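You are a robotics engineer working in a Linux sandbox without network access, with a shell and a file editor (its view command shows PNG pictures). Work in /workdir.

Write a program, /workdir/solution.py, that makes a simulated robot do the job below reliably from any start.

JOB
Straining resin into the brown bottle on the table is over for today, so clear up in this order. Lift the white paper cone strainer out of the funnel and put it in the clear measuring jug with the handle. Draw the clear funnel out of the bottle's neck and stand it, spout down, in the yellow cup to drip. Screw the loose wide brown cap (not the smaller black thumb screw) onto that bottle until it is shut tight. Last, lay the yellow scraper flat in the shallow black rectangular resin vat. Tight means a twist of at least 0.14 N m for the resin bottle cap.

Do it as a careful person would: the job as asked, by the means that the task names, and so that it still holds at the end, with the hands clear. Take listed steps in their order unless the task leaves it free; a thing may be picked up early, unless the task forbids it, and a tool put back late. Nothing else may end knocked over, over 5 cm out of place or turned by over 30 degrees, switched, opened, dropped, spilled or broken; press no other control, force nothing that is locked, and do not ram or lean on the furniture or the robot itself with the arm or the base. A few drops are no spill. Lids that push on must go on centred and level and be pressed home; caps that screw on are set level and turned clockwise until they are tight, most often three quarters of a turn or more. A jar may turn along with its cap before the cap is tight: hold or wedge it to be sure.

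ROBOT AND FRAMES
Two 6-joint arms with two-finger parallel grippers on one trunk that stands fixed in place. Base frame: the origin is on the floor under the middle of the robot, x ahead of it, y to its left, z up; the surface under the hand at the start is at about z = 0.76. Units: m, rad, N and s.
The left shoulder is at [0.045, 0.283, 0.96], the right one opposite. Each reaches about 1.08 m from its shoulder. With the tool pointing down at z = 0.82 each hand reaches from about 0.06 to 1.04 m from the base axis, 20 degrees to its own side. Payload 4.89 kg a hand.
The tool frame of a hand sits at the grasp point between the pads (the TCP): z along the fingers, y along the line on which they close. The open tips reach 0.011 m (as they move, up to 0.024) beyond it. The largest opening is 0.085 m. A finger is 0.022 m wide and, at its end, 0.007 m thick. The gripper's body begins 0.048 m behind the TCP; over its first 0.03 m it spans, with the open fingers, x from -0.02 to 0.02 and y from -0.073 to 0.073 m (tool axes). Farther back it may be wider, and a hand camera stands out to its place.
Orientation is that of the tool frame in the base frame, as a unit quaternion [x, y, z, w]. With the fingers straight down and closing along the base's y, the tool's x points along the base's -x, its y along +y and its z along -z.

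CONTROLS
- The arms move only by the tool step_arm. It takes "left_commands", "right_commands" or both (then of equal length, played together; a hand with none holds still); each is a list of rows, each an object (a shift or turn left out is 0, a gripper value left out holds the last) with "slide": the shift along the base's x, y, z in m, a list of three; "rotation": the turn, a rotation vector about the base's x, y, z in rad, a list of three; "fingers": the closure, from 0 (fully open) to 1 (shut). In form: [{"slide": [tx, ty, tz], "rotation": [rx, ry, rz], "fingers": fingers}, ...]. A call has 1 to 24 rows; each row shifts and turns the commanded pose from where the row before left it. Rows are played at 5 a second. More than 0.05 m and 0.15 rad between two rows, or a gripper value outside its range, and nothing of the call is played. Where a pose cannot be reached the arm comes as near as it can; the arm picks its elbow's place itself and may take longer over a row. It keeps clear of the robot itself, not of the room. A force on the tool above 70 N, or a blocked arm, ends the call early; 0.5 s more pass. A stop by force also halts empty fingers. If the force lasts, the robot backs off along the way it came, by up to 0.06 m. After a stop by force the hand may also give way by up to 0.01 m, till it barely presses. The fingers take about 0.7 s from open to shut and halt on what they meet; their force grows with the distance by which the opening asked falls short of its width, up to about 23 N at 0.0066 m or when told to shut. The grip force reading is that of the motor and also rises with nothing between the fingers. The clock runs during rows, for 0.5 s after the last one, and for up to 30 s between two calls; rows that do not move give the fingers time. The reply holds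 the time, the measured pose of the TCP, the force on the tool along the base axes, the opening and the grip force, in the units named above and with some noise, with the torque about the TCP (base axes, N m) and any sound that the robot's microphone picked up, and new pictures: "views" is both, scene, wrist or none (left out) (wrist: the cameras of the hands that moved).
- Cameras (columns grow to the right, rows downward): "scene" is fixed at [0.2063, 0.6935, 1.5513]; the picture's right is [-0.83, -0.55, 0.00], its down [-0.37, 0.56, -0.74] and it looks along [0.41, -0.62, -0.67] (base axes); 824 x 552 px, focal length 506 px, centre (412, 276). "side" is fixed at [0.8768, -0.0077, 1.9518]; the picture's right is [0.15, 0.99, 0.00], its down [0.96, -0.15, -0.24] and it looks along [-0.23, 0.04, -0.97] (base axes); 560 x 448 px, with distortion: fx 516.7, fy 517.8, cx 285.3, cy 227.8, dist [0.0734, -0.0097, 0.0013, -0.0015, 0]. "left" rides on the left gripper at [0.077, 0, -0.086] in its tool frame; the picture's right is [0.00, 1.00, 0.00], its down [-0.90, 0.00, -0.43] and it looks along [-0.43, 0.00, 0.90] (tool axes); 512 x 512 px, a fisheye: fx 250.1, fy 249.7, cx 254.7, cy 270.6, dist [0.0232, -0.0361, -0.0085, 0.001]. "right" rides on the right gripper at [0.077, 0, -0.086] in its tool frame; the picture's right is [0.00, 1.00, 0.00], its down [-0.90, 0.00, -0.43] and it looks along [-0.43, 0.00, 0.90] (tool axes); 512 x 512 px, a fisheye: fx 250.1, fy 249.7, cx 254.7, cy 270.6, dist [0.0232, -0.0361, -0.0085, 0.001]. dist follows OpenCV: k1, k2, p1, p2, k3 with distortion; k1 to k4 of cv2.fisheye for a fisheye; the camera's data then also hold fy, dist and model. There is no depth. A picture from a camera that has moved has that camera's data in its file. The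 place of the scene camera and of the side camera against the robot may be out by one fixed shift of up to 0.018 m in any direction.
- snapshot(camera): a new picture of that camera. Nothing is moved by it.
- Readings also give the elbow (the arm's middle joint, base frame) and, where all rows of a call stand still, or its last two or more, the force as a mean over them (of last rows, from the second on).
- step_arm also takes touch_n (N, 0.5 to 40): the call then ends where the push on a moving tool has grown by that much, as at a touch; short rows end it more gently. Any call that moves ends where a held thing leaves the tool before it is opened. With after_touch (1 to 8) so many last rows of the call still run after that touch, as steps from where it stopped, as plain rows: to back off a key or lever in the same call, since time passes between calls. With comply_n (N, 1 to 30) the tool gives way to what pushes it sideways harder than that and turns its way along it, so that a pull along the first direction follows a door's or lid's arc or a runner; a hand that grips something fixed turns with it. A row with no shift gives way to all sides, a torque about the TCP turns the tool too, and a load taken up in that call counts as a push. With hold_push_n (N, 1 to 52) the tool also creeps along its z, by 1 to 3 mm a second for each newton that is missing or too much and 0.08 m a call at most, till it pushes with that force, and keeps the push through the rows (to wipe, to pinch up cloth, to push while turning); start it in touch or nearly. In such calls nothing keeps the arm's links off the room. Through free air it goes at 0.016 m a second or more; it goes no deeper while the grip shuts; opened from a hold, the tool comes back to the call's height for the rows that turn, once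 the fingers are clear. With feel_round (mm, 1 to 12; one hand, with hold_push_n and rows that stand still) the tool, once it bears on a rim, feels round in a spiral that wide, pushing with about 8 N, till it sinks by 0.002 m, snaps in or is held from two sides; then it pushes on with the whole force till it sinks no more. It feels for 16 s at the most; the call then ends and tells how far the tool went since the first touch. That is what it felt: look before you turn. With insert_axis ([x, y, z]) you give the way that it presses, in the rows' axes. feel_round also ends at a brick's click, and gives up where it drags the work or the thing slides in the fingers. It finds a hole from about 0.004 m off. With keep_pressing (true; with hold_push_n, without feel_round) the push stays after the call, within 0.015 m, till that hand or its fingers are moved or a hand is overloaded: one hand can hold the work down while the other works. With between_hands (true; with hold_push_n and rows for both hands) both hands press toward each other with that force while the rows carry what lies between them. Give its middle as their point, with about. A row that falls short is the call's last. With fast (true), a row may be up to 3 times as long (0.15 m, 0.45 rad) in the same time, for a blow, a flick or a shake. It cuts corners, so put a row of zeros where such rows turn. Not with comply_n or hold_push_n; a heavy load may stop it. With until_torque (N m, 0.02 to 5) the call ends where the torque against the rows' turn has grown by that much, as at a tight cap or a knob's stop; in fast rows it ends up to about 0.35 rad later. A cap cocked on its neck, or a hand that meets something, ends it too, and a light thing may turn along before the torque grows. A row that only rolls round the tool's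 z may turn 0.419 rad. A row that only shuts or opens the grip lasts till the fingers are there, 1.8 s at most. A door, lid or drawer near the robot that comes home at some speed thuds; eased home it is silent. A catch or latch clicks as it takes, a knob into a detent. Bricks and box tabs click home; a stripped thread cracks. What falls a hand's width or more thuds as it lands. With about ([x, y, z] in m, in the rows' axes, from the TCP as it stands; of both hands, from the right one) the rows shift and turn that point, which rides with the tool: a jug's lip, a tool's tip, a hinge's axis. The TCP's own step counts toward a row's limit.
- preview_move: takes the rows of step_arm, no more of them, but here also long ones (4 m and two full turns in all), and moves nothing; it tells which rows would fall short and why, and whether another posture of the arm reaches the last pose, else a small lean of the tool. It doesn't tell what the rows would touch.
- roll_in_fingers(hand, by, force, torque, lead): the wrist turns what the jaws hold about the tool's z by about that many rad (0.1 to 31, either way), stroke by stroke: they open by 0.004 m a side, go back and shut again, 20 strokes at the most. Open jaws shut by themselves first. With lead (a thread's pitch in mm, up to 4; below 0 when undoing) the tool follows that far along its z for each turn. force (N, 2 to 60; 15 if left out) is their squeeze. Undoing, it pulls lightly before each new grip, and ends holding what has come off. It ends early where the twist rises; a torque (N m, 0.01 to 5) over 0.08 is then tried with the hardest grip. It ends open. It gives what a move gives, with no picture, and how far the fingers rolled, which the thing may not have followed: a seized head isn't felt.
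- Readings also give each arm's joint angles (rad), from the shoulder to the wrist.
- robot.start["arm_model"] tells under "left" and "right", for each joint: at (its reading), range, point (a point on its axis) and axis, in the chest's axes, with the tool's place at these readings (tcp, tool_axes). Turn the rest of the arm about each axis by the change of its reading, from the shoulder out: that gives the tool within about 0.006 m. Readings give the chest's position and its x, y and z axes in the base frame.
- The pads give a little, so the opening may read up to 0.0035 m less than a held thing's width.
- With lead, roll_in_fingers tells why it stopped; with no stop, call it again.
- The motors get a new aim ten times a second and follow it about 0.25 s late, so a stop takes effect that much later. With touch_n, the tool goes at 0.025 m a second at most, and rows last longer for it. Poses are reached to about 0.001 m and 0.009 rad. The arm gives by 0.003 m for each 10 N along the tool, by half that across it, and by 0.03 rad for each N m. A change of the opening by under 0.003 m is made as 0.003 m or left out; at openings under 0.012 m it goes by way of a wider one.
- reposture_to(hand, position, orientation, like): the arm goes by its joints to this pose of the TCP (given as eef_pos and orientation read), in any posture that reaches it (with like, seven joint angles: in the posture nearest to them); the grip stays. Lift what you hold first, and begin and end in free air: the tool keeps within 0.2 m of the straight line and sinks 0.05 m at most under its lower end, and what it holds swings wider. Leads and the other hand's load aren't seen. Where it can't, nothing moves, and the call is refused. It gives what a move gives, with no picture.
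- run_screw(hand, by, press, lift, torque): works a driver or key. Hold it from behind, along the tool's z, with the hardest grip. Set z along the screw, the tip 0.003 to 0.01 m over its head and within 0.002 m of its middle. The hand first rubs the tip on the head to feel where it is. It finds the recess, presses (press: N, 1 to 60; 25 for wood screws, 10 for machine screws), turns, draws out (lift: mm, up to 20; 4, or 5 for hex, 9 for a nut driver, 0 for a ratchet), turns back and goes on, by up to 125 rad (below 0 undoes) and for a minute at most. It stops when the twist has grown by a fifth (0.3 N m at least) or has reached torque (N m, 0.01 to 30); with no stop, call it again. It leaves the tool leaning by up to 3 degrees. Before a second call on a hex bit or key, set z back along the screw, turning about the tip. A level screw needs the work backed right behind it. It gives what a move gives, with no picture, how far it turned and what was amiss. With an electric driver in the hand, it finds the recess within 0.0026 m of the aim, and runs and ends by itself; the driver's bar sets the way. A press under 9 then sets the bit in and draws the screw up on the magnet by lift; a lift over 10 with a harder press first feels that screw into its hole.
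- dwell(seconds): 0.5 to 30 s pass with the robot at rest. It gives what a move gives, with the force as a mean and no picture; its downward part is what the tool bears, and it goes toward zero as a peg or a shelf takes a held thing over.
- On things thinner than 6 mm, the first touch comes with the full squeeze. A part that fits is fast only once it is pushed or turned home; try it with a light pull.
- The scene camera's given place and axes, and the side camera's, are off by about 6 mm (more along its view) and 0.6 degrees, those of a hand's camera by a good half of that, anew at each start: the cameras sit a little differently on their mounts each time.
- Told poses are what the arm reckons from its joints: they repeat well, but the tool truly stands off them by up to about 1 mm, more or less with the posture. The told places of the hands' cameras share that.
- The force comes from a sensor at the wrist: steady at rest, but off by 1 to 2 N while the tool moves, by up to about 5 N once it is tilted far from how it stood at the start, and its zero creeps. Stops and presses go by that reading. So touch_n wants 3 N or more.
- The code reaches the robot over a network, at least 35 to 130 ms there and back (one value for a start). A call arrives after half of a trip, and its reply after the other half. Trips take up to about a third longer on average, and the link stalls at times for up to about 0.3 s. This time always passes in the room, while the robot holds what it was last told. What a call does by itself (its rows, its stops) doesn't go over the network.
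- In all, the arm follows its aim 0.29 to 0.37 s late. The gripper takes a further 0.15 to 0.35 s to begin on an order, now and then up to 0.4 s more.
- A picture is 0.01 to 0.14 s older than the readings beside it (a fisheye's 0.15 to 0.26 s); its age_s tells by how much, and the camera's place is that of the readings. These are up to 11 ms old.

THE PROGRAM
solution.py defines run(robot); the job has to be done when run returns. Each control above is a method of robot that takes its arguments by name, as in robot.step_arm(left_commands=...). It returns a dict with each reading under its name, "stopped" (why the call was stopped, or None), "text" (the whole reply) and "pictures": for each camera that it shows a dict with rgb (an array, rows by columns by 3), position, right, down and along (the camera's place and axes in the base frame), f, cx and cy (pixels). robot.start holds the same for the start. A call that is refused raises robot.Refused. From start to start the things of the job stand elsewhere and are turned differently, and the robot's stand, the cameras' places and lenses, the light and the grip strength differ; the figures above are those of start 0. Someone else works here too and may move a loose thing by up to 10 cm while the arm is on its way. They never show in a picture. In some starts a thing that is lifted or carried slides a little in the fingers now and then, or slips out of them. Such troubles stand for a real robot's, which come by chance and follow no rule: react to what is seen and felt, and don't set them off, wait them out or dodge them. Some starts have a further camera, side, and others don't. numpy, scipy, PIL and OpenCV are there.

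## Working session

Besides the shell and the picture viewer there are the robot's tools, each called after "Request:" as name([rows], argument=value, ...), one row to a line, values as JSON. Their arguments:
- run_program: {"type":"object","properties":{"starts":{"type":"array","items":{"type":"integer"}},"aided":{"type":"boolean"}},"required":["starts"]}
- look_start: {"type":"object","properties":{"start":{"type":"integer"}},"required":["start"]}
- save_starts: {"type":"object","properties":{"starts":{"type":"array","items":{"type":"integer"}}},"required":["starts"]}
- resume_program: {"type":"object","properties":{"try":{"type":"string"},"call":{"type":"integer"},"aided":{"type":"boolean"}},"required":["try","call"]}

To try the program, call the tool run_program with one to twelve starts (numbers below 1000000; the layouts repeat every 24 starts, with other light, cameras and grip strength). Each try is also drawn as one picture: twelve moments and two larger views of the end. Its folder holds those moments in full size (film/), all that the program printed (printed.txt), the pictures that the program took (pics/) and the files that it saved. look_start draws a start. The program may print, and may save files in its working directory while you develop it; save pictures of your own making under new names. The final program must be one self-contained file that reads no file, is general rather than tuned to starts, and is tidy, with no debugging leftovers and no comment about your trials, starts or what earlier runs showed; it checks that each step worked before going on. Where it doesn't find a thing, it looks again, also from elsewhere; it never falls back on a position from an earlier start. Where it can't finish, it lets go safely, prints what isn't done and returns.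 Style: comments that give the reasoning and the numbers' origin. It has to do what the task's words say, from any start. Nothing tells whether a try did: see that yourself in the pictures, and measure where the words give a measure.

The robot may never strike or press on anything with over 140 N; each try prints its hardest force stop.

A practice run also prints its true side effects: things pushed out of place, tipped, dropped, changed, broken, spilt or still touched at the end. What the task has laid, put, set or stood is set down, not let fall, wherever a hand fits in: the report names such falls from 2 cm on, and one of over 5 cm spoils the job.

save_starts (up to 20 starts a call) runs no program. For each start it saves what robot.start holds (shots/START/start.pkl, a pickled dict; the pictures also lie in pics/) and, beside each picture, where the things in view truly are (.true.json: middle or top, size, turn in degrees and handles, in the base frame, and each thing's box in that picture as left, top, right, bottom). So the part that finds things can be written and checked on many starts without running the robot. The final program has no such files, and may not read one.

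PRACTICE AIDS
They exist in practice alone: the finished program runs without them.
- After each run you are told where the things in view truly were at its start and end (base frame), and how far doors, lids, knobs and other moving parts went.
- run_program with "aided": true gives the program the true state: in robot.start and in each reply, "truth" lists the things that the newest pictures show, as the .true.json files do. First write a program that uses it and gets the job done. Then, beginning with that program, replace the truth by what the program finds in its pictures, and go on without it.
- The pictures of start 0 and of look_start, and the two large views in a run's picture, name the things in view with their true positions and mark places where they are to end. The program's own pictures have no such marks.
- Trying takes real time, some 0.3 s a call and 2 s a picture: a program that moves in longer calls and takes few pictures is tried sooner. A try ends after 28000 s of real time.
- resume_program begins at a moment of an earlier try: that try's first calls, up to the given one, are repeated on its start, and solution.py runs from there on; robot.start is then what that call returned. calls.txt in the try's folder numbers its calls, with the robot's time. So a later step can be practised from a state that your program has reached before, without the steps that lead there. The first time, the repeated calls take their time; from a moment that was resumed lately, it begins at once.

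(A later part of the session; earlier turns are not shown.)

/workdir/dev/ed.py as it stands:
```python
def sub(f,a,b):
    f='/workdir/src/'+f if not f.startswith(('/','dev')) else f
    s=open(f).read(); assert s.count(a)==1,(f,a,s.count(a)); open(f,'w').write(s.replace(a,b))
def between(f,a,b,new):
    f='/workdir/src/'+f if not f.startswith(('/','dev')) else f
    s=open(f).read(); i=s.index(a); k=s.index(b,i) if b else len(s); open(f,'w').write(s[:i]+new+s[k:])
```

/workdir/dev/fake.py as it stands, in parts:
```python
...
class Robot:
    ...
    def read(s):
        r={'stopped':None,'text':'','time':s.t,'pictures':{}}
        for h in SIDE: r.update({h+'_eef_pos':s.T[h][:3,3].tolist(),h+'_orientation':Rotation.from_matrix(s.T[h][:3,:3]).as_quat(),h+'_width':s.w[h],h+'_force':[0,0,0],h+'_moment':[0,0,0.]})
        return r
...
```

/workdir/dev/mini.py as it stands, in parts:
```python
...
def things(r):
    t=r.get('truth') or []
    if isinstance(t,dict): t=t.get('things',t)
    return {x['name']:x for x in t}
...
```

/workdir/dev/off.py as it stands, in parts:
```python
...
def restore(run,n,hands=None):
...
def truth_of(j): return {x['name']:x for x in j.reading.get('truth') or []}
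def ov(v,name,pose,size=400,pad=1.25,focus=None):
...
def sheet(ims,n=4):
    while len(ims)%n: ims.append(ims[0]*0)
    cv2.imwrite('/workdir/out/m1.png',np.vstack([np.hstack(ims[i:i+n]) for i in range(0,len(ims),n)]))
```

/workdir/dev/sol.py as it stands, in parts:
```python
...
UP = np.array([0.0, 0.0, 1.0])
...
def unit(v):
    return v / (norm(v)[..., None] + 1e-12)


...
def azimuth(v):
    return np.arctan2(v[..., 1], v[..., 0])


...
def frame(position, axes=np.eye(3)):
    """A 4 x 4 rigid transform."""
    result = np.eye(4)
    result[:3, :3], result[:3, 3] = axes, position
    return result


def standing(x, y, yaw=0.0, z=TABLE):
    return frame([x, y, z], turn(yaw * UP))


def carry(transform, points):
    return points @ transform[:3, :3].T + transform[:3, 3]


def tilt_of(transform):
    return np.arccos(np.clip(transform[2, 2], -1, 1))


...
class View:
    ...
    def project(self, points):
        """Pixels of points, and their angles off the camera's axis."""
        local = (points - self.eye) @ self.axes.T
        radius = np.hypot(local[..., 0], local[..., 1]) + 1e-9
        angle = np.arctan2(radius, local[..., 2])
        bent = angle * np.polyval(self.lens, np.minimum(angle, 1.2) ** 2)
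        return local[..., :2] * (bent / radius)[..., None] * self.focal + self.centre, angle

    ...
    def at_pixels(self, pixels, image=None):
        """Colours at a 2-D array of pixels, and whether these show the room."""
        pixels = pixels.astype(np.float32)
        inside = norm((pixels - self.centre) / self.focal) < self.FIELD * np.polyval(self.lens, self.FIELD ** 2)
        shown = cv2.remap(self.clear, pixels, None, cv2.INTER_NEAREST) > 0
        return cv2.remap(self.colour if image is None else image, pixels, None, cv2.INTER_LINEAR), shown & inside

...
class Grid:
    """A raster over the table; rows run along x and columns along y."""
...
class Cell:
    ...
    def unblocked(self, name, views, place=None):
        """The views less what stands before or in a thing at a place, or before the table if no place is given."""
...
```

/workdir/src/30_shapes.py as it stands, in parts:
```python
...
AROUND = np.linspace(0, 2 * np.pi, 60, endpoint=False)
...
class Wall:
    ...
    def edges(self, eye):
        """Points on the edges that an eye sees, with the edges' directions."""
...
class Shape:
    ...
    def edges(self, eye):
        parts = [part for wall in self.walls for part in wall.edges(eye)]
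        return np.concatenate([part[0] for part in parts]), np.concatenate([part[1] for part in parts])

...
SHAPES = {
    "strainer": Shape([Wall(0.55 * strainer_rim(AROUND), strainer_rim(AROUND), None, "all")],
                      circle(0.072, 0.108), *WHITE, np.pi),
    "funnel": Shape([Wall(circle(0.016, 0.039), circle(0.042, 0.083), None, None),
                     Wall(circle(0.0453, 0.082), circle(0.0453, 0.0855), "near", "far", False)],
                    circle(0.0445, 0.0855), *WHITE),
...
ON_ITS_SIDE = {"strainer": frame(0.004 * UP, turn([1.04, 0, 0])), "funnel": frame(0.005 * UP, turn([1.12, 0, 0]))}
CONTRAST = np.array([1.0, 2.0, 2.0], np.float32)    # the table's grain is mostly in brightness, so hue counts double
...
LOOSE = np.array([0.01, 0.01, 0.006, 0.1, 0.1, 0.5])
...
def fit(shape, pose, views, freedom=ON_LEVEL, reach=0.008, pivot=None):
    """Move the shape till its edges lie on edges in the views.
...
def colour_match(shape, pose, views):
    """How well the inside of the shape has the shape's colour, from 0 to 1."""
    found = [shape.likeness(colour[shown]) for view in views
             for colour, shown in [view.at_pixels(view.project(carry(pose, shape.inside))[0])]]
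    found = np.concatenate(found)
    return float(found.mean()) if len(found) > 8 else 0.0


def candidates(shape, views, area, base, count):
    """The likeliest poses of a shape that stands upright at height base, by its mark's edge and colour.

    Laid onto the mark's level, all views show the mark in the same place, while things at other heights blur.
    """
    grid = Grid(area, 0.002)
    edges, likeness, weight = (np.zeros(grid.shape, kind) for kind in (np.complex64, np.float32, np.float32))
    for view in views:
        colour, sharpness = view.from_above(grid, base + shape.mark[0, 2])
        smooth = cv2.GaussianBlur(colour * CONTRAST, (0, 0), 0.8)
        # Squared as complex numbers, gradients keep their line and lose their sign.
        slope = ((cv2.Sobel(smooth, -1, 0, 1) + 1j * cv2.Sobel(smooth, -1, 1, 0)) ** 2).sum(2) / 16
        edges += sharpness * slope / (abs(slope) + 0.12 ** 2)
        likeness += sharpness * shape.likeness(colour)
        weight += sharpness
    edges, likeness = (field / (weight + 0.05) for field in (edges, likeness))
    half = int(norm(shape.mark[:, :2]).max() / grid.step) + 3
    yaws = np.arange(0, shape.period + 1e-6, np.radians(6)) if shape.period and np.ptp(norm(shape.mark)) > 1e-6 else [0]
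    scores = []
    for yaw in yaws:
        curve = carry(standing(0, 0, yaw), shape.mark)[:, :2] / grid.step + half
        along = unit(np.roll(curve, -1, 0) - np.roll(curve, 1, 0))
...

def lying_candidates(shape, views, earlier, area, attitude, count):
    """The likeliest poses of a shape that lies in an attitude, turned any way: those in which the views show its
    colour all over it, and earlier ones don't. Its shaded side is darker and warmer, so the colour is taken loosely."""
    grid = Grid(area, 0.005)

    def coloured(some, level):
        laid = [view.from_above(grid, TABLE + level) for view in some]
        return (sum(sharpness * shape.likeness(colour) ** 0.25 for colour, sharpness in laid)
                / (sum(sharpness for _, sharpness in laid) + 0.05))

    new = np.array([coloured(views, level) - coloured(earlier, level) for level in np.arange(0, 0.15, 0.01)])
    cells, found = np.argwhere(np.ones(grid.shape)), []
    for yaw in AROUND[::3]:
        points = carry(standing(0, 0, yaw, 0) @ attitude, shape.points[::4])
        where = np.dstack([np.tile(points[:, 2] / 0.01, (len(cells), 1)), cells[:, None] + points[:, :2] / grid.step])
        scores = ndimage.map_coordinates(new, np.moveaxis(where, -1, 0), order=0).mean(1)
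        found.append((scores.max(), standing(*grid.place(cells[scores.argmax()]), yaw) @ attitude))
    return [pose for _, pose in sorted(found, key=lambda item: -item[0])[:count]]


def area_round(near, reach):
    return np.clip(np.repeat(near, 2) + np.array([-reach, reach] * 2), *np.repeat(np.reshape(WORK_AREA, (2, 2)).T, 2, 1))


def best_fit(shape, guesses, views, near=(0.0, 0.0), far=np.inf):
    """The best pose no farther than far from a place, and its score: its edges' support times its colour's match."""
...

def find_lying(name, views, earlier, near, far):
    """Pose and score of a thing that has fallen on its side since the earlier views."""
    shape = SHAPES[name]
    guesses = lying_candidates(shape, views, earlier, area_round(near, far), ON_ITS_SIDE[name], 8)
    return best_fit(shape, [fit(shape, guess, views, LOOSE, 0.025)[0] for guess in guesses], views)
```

```bash
cd /workdir; cat src/80_steps.py; cat dev/hook.py dev/off.py dev/res.py dev/build.py dev/ed.py
```

```text
# ---------------------------------------------------------------------------------------------
# The job
# ---------------------------------------------------------------------------------------------

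# Poses of the left hand for looking over the table, mirrored for the right: high and near the robot, where
# nothing stands, and turned all ways, which is what calibrates the cameras.
TOUR = np.array([(0.55, 0.30, 1.13, -1.3, 0.15, 0), (0.60, 0.46, 1.15, -0.25, 0.55, 0), (0.58, 0.20, 1.28, 0, 1.1, 0),
                 (0.60, 0.17, 1.15, 0, 0.5, 0), (0.56, 0.20, 1.13, 1.3, 0.15, 0)])


ATTEMPTS = 6

# What can hold each thing up, and at what height.
SEATS = {"strainer": {"funnel": STRAINER_IN_FUNNEL, "jug": STRAINER_IN_JUG}, "cap": {"bottle": CAP_ON_NECK},
         "funnel": {"bottle": FUNNEL_IN_BOTTLE, "cup": FUNNEL_IN_CUP}, "scraper": {"vat": VAT_FLOOR}}


class Job(Hands):

    def tour(self, hands, wider=0):
        """Pictures of the whole table from the given hands, so much farther out to the sides."""
        views = []
        for left in shifted(TOUR, np.tile([0, wider, 0], (len(TOUR), 1))):
            goals = {hand: left * [1, SIDE[hand], 1, SIDE[hand], 1, 1] for hand in hands}
            count = max(len(spaced([self.pose(hand), goal], 0.045, 0.14)) for hand, goal in goals.items())
            self.call("step_arm", views="wrist", **{
                f"{hand}_commands": self.rows(hand, np.linspace(self.pose(hand), goal, count)[1:]) + [{}] * 2
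                for hand, goal in goals.items()})
            views += self.views_in_reading(hands)
        return views

    def survey(self):
        """Look over the table with both hands, calibrate their cameras, and find everything."""
        views = self.views_in_reading(SIDE) + self.tour(SIDE)
        table = table_colour(views)
        for hand in SIDE:
            self.mount[hand] = calibrate([view for view in views if view.hand == hand], table)
        lamp = find_lamp(views)
        if lamp is not None:
            self.things.update({"lamp": lamp, "lamp stand": lamp @ frame([0.17, 0, 0])})
        wider = [0.14, 0.07]
        for name in ("strainer", "cup", "jug", "vat", "scraper", "cap"):        # tall things first: they hide others
            while True:
                pose, score = find(name, self.unblocked(name, views), STRAINER_IN_FUNNEL if name == "strainer" else TABLE)
                if score > SURE:
                    break
                if not wider:
                    raise Trouble(f"the {name} was not found")
                views += self.tour(SIDE, wider.pop())
            self.things[name] = pose
            if name == "strainer":      # it hides what holds it
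                self.things["funnel"] = frame((FUNNEL_IN_BOTTLE - STRAINER_IN_FUNNEL) * UP) @ pose
                self.things["bottle"] = standing(*pose[:2, 3])
        known = [carry(pose, bulk_points(name, 0.008)) for name, pose in self.things.items() if name in SHAPES]
        self.clutter = Clutter(*clutter_heights([view.without(known) for view in views], table))

    def search(self, name, views):
        """Find a lost thing on the table or in anything that can hold it. Tells whether it was found."""
        options = [(*find(name, self.unblocked(name, views)), None)]
        for holder, height in SEATS.get(name, {}).items():
            seat = standing(*self.things[holder][:2, 3], 0, height)
            options.append((*find(name, self.unblocked(name, views, seat), height, seat[:2, 3], 0.115), holder))
        pose, score, holder = max(options, key=lambda option: option[1])
        if score > SURE:
            if holder and norm((pose - self.things[holder])[:2, 3]) > 0.025:        # the two were moved together
                self.note(holder, frame((pose - self.things[holder])[:3, 3] * [1, 1, 0]) @ self.things[holder])
            self.things[name] = pose
            self.lost.remove(name)
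        return score > SURE

    def recover(self):
        """After trouble: get both hands clear, and search for whatever is lost."""
        for hand in SIDE:
            if self.load[hand] and not self.holds(hand):
                with contextlib.suppress(Trouble):
                    self.slipped(hand)
            if self.load[hand]:
                self.lift_clear(hand)
            else:
                here, back = self.cost(hand, np.array([self.pose(hand), backed(self.pose(hand), HOVER)]))
                if back < here:
                    self.draw_back(hand)
        self.park_both()
        views, wider = [], [0.14, 0.07, 0]
        for name in sorted(self.lost):
            while not (views and self.search(name, views)):
                if not wider:
                    raise Trouble(f"the {name} was not found again")
                views += self.tour([hand for hand in SIDE if not self.load[hand]], wider.pop())

    def persist(self, step):
        """Do a step, and after trouble take it up again, a few times."""
        for attempt in range(ATTEMPTS):
            try:
                if attempt:
                    self.recover()
                return step()
            except Trouble:
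                if attempt == ATTEMPTS - 1:
                    raise

    # --- strainer, funnel, scraper, and the cap as far as the neck

    def move(self, name):
        """Take a thing and put it in its container, going on from wherever that was left off."""
        hand = next((hand for hand, load in self.load.items() if load and load[0] == name), None)
        if hand is None:
            if self.in_place(name):
                return
            in_funnel = name == "strainer" and "funnel" in self.pile(name)
            hand = self.take(name)
            if in_funnel:
                self.part_from_funnel(hand)
            self.lift_clear(hand)
        self.check_load(hand, self.look(hand))
        self.put(hand)
        self.spot(name, self.look(*SIDE))
        if not self.in_place(name):
            raise Trouble(f"the {name} does not rest properly in the {HANDLING[name].into}")

    def funnel_seated(self, views):
        """Whether the funnel's outline fits better in the bottle's neck than hanging from the lifted strainer."""
        x, y = self.things["bottle"][:2, 3]
        cone = carry(self.things["strainer"], np.r_[[np.zeros(3)], strainer_rim(AROUND)])
        views = [view.without([cone]) for view in views]
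        freedom = np.array([0.005, 0.005, 0.001, 0.1, 0.1, 1])
        seated, *hanging = (fit(SHAPES["funnel"], standing(x, y, 0, FUNNEL_IN_BOTTLE + rise), views, freedom)[1]
                            for rise in (0, 0.014, 0.019, 0.024))
        return seated > 1.2 * max(hanging)

    def part_from_funnel(self, hand):
        """Wet paper clings. Lift it only so far that the funnel's spout stays in the neck, till the funnel is back down."""
        pose = self.pose(hand)
        self.watch(OTHER[hand], self.things["bottle"][:3, 3] + 0.2 * UP, 0.2, [pose, shifted(pose, 0.08 * UP)])
        self.lift(hand, 0.026, 0.006)
        for _ in range(10):
            self.call("dwell", seconds=5)
            if self.funnel_seated(self.look(OTHER[hand])):
                return
            self.call("step_arm", **{f"{hand}_commands": [{"slide": [0, 0, way * 0.012]} for way in (-1, 1) * 3]})
        raise Trouble("the funnel clings to the strainer")

    # --- screwing the cap

    def screwing_poses(self, hand, spots):
        """The hand upright on the cap over spots (n, 3), from one end of its last joint's travel to the other."""
        poses = np.zeros((len(spots), 6))
        poses[:, :2], poses[:, 2] = spots[:, :2], CAP_ON_NECK + 0.029
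        poses[:, 3] = Posture(hand, tools_of(poses)).plane
        return poses[:, None] + np.linspace(2.75, -2.75, 9)[:, None] * np.eye(6)[3]

    def plan_hold(self, hand):
        """How a hand best holds the bottle for the other to screw: (cost, hand, grip, a shift to a roomier spot)."""
        bottle, other, absent = self.things["bottle"], OTHER[hand], ("bottle", "cap")
        shifts = np.array([np.zeros(3)] + [far * way for far in (0.04, 0.08, 0.12, 0.16, 0.21) for way in heading(AROUND[::3])])
        screwing = self.screwing_poses(other, bottle[:3, 3] + shifts)
        costs = self.cost(other, np.r_[screwing, shifted(screwing, 0.04 * UP)].reshape(-1, 6), 0.06, absent=absent, parked=True)
        spot_costs = 2 * costs.reshape(2, len(shifts), -1).max((0, 2)) + 5 * norm(shifts) + 0.5 * shifts.any(1)
        grips = np.array([[*(bottle[:2, 3] - 0.004 * heading(way)[:2]), z, way, np.pi / 2 - pitch, 0.0]
                          for way in np.radians(np.arange(-120, 121, 8)) for z, pitch in ((0.85, 0.45), (0.862, 0.3))])
        way_in = self.cost(hand, np.r_[grips, backed(grips, 0.035), backed(grips, HOVER)], OPEN, absent=absent, parked=True)
        way_in, options = way_in.reshape(3, -1).sum(0), []
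        spots = np.argsort(spot_costs)[:30]
        screwers = self.body(other, screwing[spots].reshape(-1, 6), 0.06).all.reshape(len(spots), -1, 4)
        for j in np.argsort(way_in)[:14]:
            paths = np.linspace(np.tile(grips[j], (len(spots), 1)), shifted(grips[j], shifts[spots]), 7, axis=1)
            grip = np.linalg.inv(bottle) @ tool_of(grips[j])
            costs = self.cost(hand, paths.reshape(-1, 6), 0.075, ("bottle", np.linalg.inv(grip)), ("table",), absent, True)
            costs = 2 * costs.reshape(len(spots), -1).max(1)
            costs += 2 * crowding(gap(Body(hand, paths[:, -1], 0.075).all, screwers) - 0.01) + spot_costs[spots]
            options.append((way_in[j] + costs.min(), hand, grip, shifts[spots[costs.argmin()]]))
        return min(options, key=lambda option: option[0])

    def shift_bottle(self, hand, goal):
        """Move the held bottle, just off the table, with its cap."""
        if norm(goal[:3] - self.pose(hand)[:3]) > 0.01:
            cap = self.things.pop("cap")
            try:
                self.slide(hand, [shifted(self.pose(hand), 0.004 * UP), shifted(goal, 0.004 * UP), goal], 0.01)
            finally:
                self.things["cap"] = standing(*self.things["bottle"][:2, 3], 0, cap[2, 3])

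    def close_bottle(self):
        """Set the cap on the neck. Then one hand holds the bottle, where there is room, and the other screws."""
        self.move("cap")
        for _ in range(4):
            cost, holder, grip, shift = min(map(self.plan_hold, SIDE), key=lambda option: option[0])
            if cost >= BLOCKED:
                raise Trouble("there is no room to hold the bottle")
            if self.grip(holder, "bottle", grip, OPEN):
                break
        else:
            raise Trouble("the bottle does not stay in place")
        home = self.pose(holder)
        try:
            self.shift_bottle(holder, shifted(home, shift))
            self.screw(OTHER[holder])
        finally:
            self.park(OTHER[holder])
            self.shift_bottle(holder, home)
            self.load[holder] = None
            self.set_fingers(holder, OPEN)
            self.draw_back(holder)

    def screw(self, hand):
        pose = self.screwing_poses(hand, self.things["bottle"][None, :3, 3])[0, 4]
        self.go(hand, shifted(pose, 0.04 * UP), 0.06)
        self.spot("cap", self.look(hand), 0.03)
        pose[:2] = self.things["cap"][:2, 3]
        self.slide(hand, [shifted(pose, 0.035 * UP), pose], 0.01)
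        reply = self.call("roll_in_fingers", hand=hand, by=14, force=20, torque=0.25, lead=4)
        self.lift(hand, 0.04, 0.02)
        if "torque asked" not in str(reply["stopped"]):
            raise Trouble("the cap does not tighten")


def run(robot):
    job = Job(robot)
    steps = [("put the strainer in the jug", lambda: job.move("strainer")),
             ("stand the funnel in the cup", lambda: job.move("funnel")),
             ("screw the cap onto the bottle", job.close_bottle),
             ("lay the scraper in the vat", lambda: job.move("scraper")),
             ("take the hands away", job.park_both)]
    try:
        job.survey()
        while steps:
            job.persist(steps[0][1])
            steps.pop(0)
    except Trouble as trouble:
        print(f"Not done, because {trouble}:", "; ".join(words for words, _ in steps))
# ---- development hook (not part of the final program)
import time as _time, json as _json, pickle as _pickle
_TN={'strainer':'paint strainer','funnel':'funnel','cup':'plastic cup','jug':'measuring jug','bottle':'grey resin bottle','cap':'resin bottle cap','vat':'resin vat','scraper':'plastic scraper'}
_MID={'strainer':0.063,'funnel':0.043,'cup':0.05,'jug':0.072,'bottle':0.084,'cap':0.011,'vat':0.0135,'scraper':0.005}
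_LOG=open('log.txt','w'); _N=[0]
def _log(*a): print(*a,file=_LOG,flush=True)
def _truth(r):
    t=r.get('truth') or []
    if isinstance(t,dict): t=t.get('things',t)
    return {x['name']:x for x in t}
def _err(job,name):
    t=_truth(job.reading).get(_TN.get(name))
    if name not in job.things: return ''
    p=job.things[name]; s=f'{name} {p[:3,3].round(3).tolist()} tilt {np.degrees(tilt_of(p)):.0f} yaw {np.degrees(azimuth(p[:3,0])):.0f}'
    if not t: return s
    c=np.array(t['centre'],float)
    if name=='jug': c-=0.0145*heading(np.radians(t['yaw']))
    if name=='funnel': c-=0.0045*heading(np.radians(t['yaw']))
    return s+f" | err {((carry(p,_MID[name]*UP)-c)*1000).round().astype(int).tolist()} tilt {t['tilt']} yaw {t['yaw']}"
def _fmt(x):
    if isinstance(x,np.ndarray): return str(x.round(4 if abs(x).max()<0.02 else 3).tolist()) if x.size<=6 else '.'
    if isinstance(x,(float,np.floating)): return f'{x:.3f}'
    if isinstance(x,(tuple,list)): return '('+' '.join(_fmt(y) for y in x)+')' if len(x)<7 else '..'
    if isinstance(x,(str,int,bool,np.bool_)) or x is None: return str(x)
    return '.'
def _wrap(cls,n,after=None):
    if not hasattr(cls,n): return
    f=getattr(cls,n)
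    def g(self,*a,**k):
        t=_time.process_time()
        try: r=f(self,*a,**k)
        except Exception as e:
            _log(f'#{_N[0]} {n}',_fmt(a),'RAISED',repr(e)[:200]); raise
        _log(f"#{_N[0]} t{self.reading['time']:.0f} {n}",_fmt([x for x in a if not isinstance(x,list)]),'->',_fmt(r),after(self,*a,**k) if after else '',f'cpu {_time.process_time()-t:.1f}' if _time.process_time()-t>1 else '')
        return r
    setattr(cls,n,g)
_call=Cell.call; _STATE={}
def _c(self,control,**k):
    _N[0]+=1
    r=_call(self,control,**k)
    extra=[l for l in r.get('text','').split('\n') if l and 'joints allow' not in l and not l.startswith(('left_','right_','chest','time'))]
    if extra:
        if 'as was asked' in extra[0]: extra[0]='touch'
        _log(f'#{_N[0]}',control,'STOP',extra[:4],[np.round(r[h+'_eef_pos'],3).tolist() for h in SIDE if h+'_commands' in k or k.get('hand')==h])
    if r.get('pictures'):
        _STATE[_N[0]]=dict(things={n:p.copy() for n,p in self.things.items()},load=dict(self.load),mount=dict(self.mount),reading={k:v for k,v in r.items() if k!='pictures'})
        _pickle.dump(_STATE,open('state.pkl','wb'))
    return r
Cell.call=_c
_cm=colour_match; _SC=[]
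def colour_match(shape,pose,views):
    r=_cm(shape,pose,views); _SC.append((round(_FS[-1],2),round(r,2))); return r
_fit=fit; _FS=[0]
def fit(*a,**k):
    r=_fit(*a,**k); _FS.append(r[1]); return r
def _scores():
    s=sorted(set(_SC),key=lambda x:-x[0]*x[1])[:2]; del _SC[:]; return str(s)
_spot=Cell.spot
def _sp(self,*a,**k):
    n=len(_FS); del _SC[:]
    try: _spot(self,*a,**k)
    except Trouble:
        _log('   sup',np.round([_FS[n],_FS[-1]],2),_err(self,a[0]),_scores()); raise
    return float(_FS[n])
Cell.spot=_sp
_wrap(Job,'spot',lambda s,n,*a,**k:_err(s,n))
_ck=Cell.check_load
def _ck2(self,*a): _ck(self,*a); return float(max(_FS[-4:]))
Cell.check_load=_ck2
_wrap(Job,'check_load',lambda s,h,*a,**k:(_err(s,s.load[h][0]) if s.load[h] else 'LOST')+f' w {s.opening(h):.4f}')
_wrap(Job,'survey',lambda s:_pickle.dump((s.things,s.clutter.field,s.clutter.origin,s.mount),open('survey.pkl','wb')) or _scores()[:0]+' '.join(f'{n} {p[:2,3].round(3).tolist()}' for n,p in s.things.items()))
_wrap(Job,'funnel_seated',lambda s,*a,**k:str((_truth(s.reading).get('funnel') or {}).get('foot_top_z'))+f' {np.round(_FS[-4:],2)}')
_wrap(Job,'grip',lambda s,h,*a,**k:f'w {s.opening(h):.4f}')
_wrap(Job,'line_up',lambda s,*a,**k:f'{np.round(_FS[-4:],2)}')
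for _n in ('plan_pick','plan_hold','move','put','close_bottle','bring','watch','recover','screw'): _wrap(Job,_n)
_wrap(Job,'search',lambda s,n,*a,**k:'NOTE '+_err(s,n)+' '+_scores())
"offline helpers on the real program"
import sys,os,time,json,glob,pickle; sys.path.insert(0,'/workdir/dev')
os.system('python /workdir/dev/build.py')
import util as U
from sol import *
import sol
from mont import mont
CAM_AXES=np.array([[0,1,0],[-0.9026,0,-0.4305],[-0.4305,0,0.9026]])
def mkview(f,opening=0.085,mount=np.zeros(6)):
    p=U.load(f); A=np.array([p['right'],p['down'],p['along']]); R=A.T@CAM_AXES
    tool=frame(p['position']-R@np.array([0.077,0,-0.086]),R)
    v=View(p,tool,opening,mount); v.rgb=p['rgb']; v.tool=tool; v.name=os.path.basename(f)[:-4]; return v
def survey(run):
    V={h:[mkview(f) for f in sorted(glob.glob(f'/workdir/runs/{run}/pics/*_{h}.png'))[:6]] for h in SIDE}
    table=table_colour(V['left']+V['right']); c=f'/workdir/runs/{run}/mount.pkl'
    if os.path.exists(c): M=pickle.load(open(c,'rb'))
    else:
        M={h:calibrate(V[h],table) for h in SIDE}; pickle.dump(M,open(c,'wb'))
    for h in SIDE:
        for v in V[h]: v.set_mount(M[h])
    return V['left']+V['right'],table,M
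def masked(v):
    im=U.bgr(v.rgb); c,_=cv2.findContours(1-v.clear,cv2.RETR_LIST,cv2.CHAIN_APPROX_NONE); cv2.drawContours(im,c,-1,(0,255,0)); return im
def g8(a,lo,hi): return (np.clip((a-lo)/(hi-lo),0,1)*255).astype(np.uint8)
def flip(a): return np.ascontiguousarray(a[::-1,::-1])
RUNS=['011_start%d'%k for k in (16,14,7,15,6,2)]
def overlay(v,name,pose,size=400,pad=1.25,dots=True):
    sh=SHAPES[name] if isinstance(name,str) else name
    px=v.project(carry(pose,sh.points))[0]; c=(px.max(0)+px.min(0))/2; h=max(np.ptp(px,axis=0).max()/2*pad,12); s=size/(2*h)
    A=np.array([[s,0,size/2-s*c[0]],[0,s,size/2-s*c[1]]]); im=cv2.warpAffine(U.bgr(v.rgb),A,(size,size),flags=cv2.INTER_CUBIC)
    if dots:
        P=v.project(carry(pose,sh.edges(carry(np.linalg.inv(pose),v.eye))[0]))[0]
        for p in P@A[:,:2].T+A[:,2]: cv2.circle(im,tuple((p*8).round().astype(int)),8,(0,255,0),-1,cv2.LINE_AA,3)
    return im
M0={'left':U.Q0['left'],'right':U.Q0['right']}
def v0(run,name,opening=0.085): return mkview(f'/workdir/runs/{run}/pics/{name}.png',opening,M0[name.split('_')[1]])
class Fake:
    class Refused(Exception): pass
def restore(run,n,hands=None):
    "a Job as it was at picture call n, and its views"
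    S=pickle.load(open(f'/workdir/runs/{run}/state.pkl','rb')); st=S[n]; f=Fake(); f.start=dict(st['reading']); j=Job(f)
    j.things,j.load,j.mount=st['things'],st['load'],st['mount']
    if os.path.exists(f'/workdir/runs/{run}/survey.pkl'):
        sv=pickle.load(open(f'/workdir/runs/{run}/survey.pkl','rb')); j.clutter=Clutter.__new__(Clutter); j.clutter.field,j.clutter.origin=sv[1],sv[2]
        if n<=5: j.mount=sv[3]
    nums=sorted({os.path.basename(p)[:3] for p in glob.glob(f'/workdir/runs/{run}/pics/*.png')}-{'000'}); num=nums[sorted(S).index(n)]
    j.reading['pictures']={h:U.load(p) for h in SIDE for p in glob.glob(f'/workdir/runs/{run}/pics/{num}_{h}.png')}
    V=j.views_in_reading(list(j.reading['pictures']))
    for v in V: v.rgb=j.reading['pictures'][v.hand]['rgb']
    return j,V
TN={'strainer':'paint strainer','funnel':'funnel','cup':'plastic cup','jug':'measuring jug','bottle':'grey resin bottle','cap':'resin bottle cap','vat':'resin vat','scraper':'plastic scraper'}
def first_views(run):
    r=f'/workdir/runs/{run}'; sv=pickle.load(open(r+'/survey.pkl','rb'))
    V=[mkview(f,0.085,sv[3][h]) for h in SIDE for f in sorted(glob.glob(f'{r}/pics/*_{h}.png'))[:6]]
    return [v.without([carry(p,bulk_points(n,0.008)) for n,p in sv[0].items() if n in SHAPES]) for v in V]
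def truth_of(j): return {x['name']:x for x in j.reading.get('truth') or []}
def ov(v,name,pose,size=400,pad=1.25,focus=None):
    "overlay with the mask's outline; focus: (point, radius)"
    sh=SHAPES[name]
    px=v.project(carry(pose,sh.points) if focus is None else focus[0]+focus[1]*np.r_[np.eye(3),-np.eye(3)])[0]; c=(px.max(0)+px.min(0))/2; h=max(np.ptp(px,axis=0).max()/2*pad,12); s=size/(2*h)
    A=np.array([[s,0,size/2-s*c[0]],[0,s,size/2-s*c[1]]]); im=cv2.warpAffine(U.bgr(v.rgb),A,(size,size),flags=cv2.INTER_CUBIC); im=(255*(im/255)**0.8).astype(np.uint8)
    m=cv2.warpAffine(v.clear,A,(size,size),flags=cv2.INTER_NEAREST); cv2.drawContours(im,cv2.findContours(1-m,cv2.RETR_LIST,cv2.CHAIN_APPROX_NONE)[0],-1,(255,0,255))
    P=v.project(carry(pose,sh.edges(carry(np.linalg.inv(pose),v.eye))[0]))[0]
    for p in P@A[:,:2].T+A[:,2]: cv2.circle(im,tuple((p*8).round().astype(int)),10,(0,255,0),-1,cv2.LINE_AA,3)
    return im
def sheet(ims,n=4):
    while len(ims)%n: ims.append(ims[0]*0)
    cv2.imwrite('/workdir/out/m1.png',np.vstack([np.hstack(ims[i:i+n]) for i in range(0,len(ims),n)]))
def resumed(robot,run,call):
    "a Job with the state that the given run had at its last picture before call"
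    S=_pickle.load(open(f'/workdir/runs/{run}/state.pkl','rb')); st=S[max(k for k in S if k<=call)]
    j=Job(robot); j.things,j.load=st['things'],st['load']; _N[0]=call
    import os
    sv=f'/workdir/runs/{run}/survey.pkl'
    sv=_pickle.load(open(sv,'rb')); _pickle.dump(sv,open('survey.pkl','wb')); j.mount=sv[3]; j.clutter=Clutter.__new__(Clutter); j.clutter.field,j.clutter.origin=sv[1],sv[2]
    for h,l in j.load.items():
        if l: j.things[l[0]]=j.tool(h)@l[1]
    return j
def tr(j,*names):
    T=_truth(j.reading)
    for n in names:
        t=T.get(_TN[n]); _log('   truth',n,t and (t['centre'],t['tilt'],t['yaw']))
def short(j,h):
    r=j.reading; _log('  ',np.round(r[h+'_eef_pos'],4).tolist(),'F',r[h+'_force'],'M',r[h+'_moment'],'w',r[h+'_width'],[l for l in r['text'].split('\n') if not l.startswith(('left','right','chest','time'))])
import glob,sys
src=''.join(open(f).read() for f in sorted(glob.glob('/workdir/src/*.py'))).rstrip('\n')+'\n'
open('/workdir/dev/sol.py','w').write(src)
if len(sys.argv)>1:
    if sys.argv[1]!='final': src+='\n\n'+'\n'.join(open(f).read() for f in sys.argv[1:])
    open('/workdir/solution.py','w').write(src)
def sub(f,a,b):
    f='/workdir/src/'+f if not f.startswith(('/','dev')) else f
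    s=open(f).read(); assert s.count(a)==1,(f,a,s.count(a)); open(f,'w').write(s.replace(a,b))
def between(f,a,b,new):
    f='/workdir/src/'+f if not f.startswith(('/','dev')) else f
    s=open(f).read(); i=s.index(a); k=s.index(b,i) if b else len(s); open(f,'w').write(s[:i]+new+s[k:])
```

```bash
cd /workdir; cat > /tmp/e.py <<'EOF'
exec(open('dev/ed.py').read())
sub('30_shapes.py','''        smooth = cv2.GaussianBlur(colour * CONTRAST, (0, 0), 0.8)
        # Squared as complex numbers, gradients keep their line and lose their sign.
        slope = ((cv2.Sobel(smooth, -1, 0, 1) + 1j * cv2.Sobel(smooth, -1, 1, 0)) ** 2).sum(2) / 16
        edges += sharpness * slope / (abs(slope) + 0.12 ** 2)
''','''        edges += sharpness * edge_lines(colour)
''')
sub('30_shapes.py','''def candidates(shape''','''def edge_lines(colour):
    """A picture's gradients (down + i right), squared: that keeps their line and loses their sign. At most 1 long."""
    smooth = cv2.GaussianBlur(colour * CONTRAST, (0, 0), 0.8)
    slope = ((cv2.Sobel(smooth, -1, 0, 1) + 1j * cv2.Sobel(smooth, -1, 1, 0)) ** 2).sum(2) / 16
    return slope / (abs(slope) + 0.12 ** 2)


def candidates(shape''')
between('30_shapes.py','def lying_candidates','def area_round','''def lying_candidates(shape, views, area, attitude, count):
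    """The likeliest poses of a shape that lies in an attitude, turned any way, by its edges and its colour."""
    places = Grid(area, 0.009 / Grid.COARSE).coarse.reshape(-1, 3)
    middle = np.r_[area[0] + area[1], area[2] + area[3], 0] / 2
    images = [cv2.GaussianBlur(np.dstack([lines.real, lines.imag, shape.likeness(view.colour) ** 0.25]), (0, 0), 2.5)
              for view in views for lines in [edge_lines(view.colour).astype(np.complex64)]]
    found = []
    for yaw in AROUND[::2]:
        pose = standing(0, 0, yaw) @ attitude
        outline, likeness, seen = np.zeros((3, len(places)))
        for view, image in zip(views, images):
            points, directions = (part[::3] for part in shape.edges(carry(np.linalg.inv(pose), view.eye - middle)))
            ends = view.project(carry(pose, points + 1e-4 * directions * [[[0]], [[1]]]) + middle)[0]
            across = -(unit(ends[1] - ends[0]) @ [1j, 1]) ** 2
            values, shown = view.at_pixels(view.project(carry(pose, points) + places[:, None])[0], image)
            outline += (shown * (values[..., 0] * across.real + values[..., 1] * across.imag)).mean(1)
            likeness += (shown * values[..., 2]).mean(1)
            seen += shown.mean(1)
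        scores = outline * likeness / (seen + 1) ** 2
        found.append((scores.max(), frame(places[scores.argmax()]) @ pose))
    return [pose for _, pose in sorted(found, key=lambda item: -item[0])[:count]]


''')
between('30_shapes.py','def find_lying',None,'''def find_lying(name, views, near, far):
    """Pose and score of a thing that has fallen on its side."""
    shape = SHAPES[name]
    guesses = lying_candidates(shape, views, area_round(near, far), ON_ITS_SIDE[name], 8)
    return best_fit(shape, [fit(shape, guess, views, LOOSE, 0.015)[0] for guess in guesses], views)


''')
EOF
python /tmp/e.py; cat > /tmp/t.py <<'EOF'
exec(open('dev/off.py').read())
run='021_start10'
V=[]
for n in range(23,28):
    j,v=restore(run,n); V+=v
print(len(V), j.things['strainer'][:3,3], truth_of(j).get('paint strainer'))
j.lost={'strainer','scraper'}
VV=j.unblocked('strainer',V)
sh=SHAPES['strainer']
t=time.time()
G=lying_candidates(sh,VV,area_round(j.things['strainer'][:2,3],0.25),ON_ITS_SIDE['strainer'],8)
print(time.time()-t)
for g in G:
    p,s=fit(sh,g,VV,LOOSE,0.015); p,s=fit(sh,p,VV,LOOSE)
    print(carry(g,0.063*UP).round(3),round(np.degrees(azimuth(g[:3,2]))),'->',carry(p,0.063*UP).round(3),round(np.degrees(azimuth(p[:3,2]))),round(np.degrees(tilt_of(p))),round(s,2),round(colour_match(sh,p,VV),2))
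p,s=find_lying('strainer',VV,j.things['strainer'][:2,3],0.25); print(s)
sheet([ov(v,'strainer',p,300) for v in VV],5)
EOF
python /tmp/t.py
```

```text
10 [0.67302066 0.13686114 0.76      ] {'name': 'paint strainer', 'centre': [0.703, 0.092, 0.795], 'size': [0.184, 0.146, 0.122], 'yaw': 151.0, 'tilt': 61, 'foot_top_z': [0.688, 0.902]}
2.707512617111206
[0.701 0.093 0.796] -114 -> [0.702 0.091 0.796] -114 60 0.78 0.69
[0.694 0.089 0.796] -102 -> [0.702 0.091 0.796] -114 60 0.78 0.69
[0.709 0.089 0.796] -126 -> [0.702 0.091 0.796] -114 60 0.78 0.69
[0.71  0.088 0.796] -138 -> [0.704 0.087 0.796] -122 59 0.62 0.69
[0.687 0.097 0.796] -90 -> [0.702 0.091 0.796] -113 60 0.78 0.69
[0.791 0.107 0.796] 42 -> [0.775 0.108 0.806] 41 59 0.48 0.39
[0.779 0.106 0.796] 30 -> [0.771 0.111 0.804] 37 57 0.49 0.39
[0.784 0.222 0.796] 18 -> [0.786 0.227 0.788] 24 57 0.38 0.84
0.5419910063939142
```

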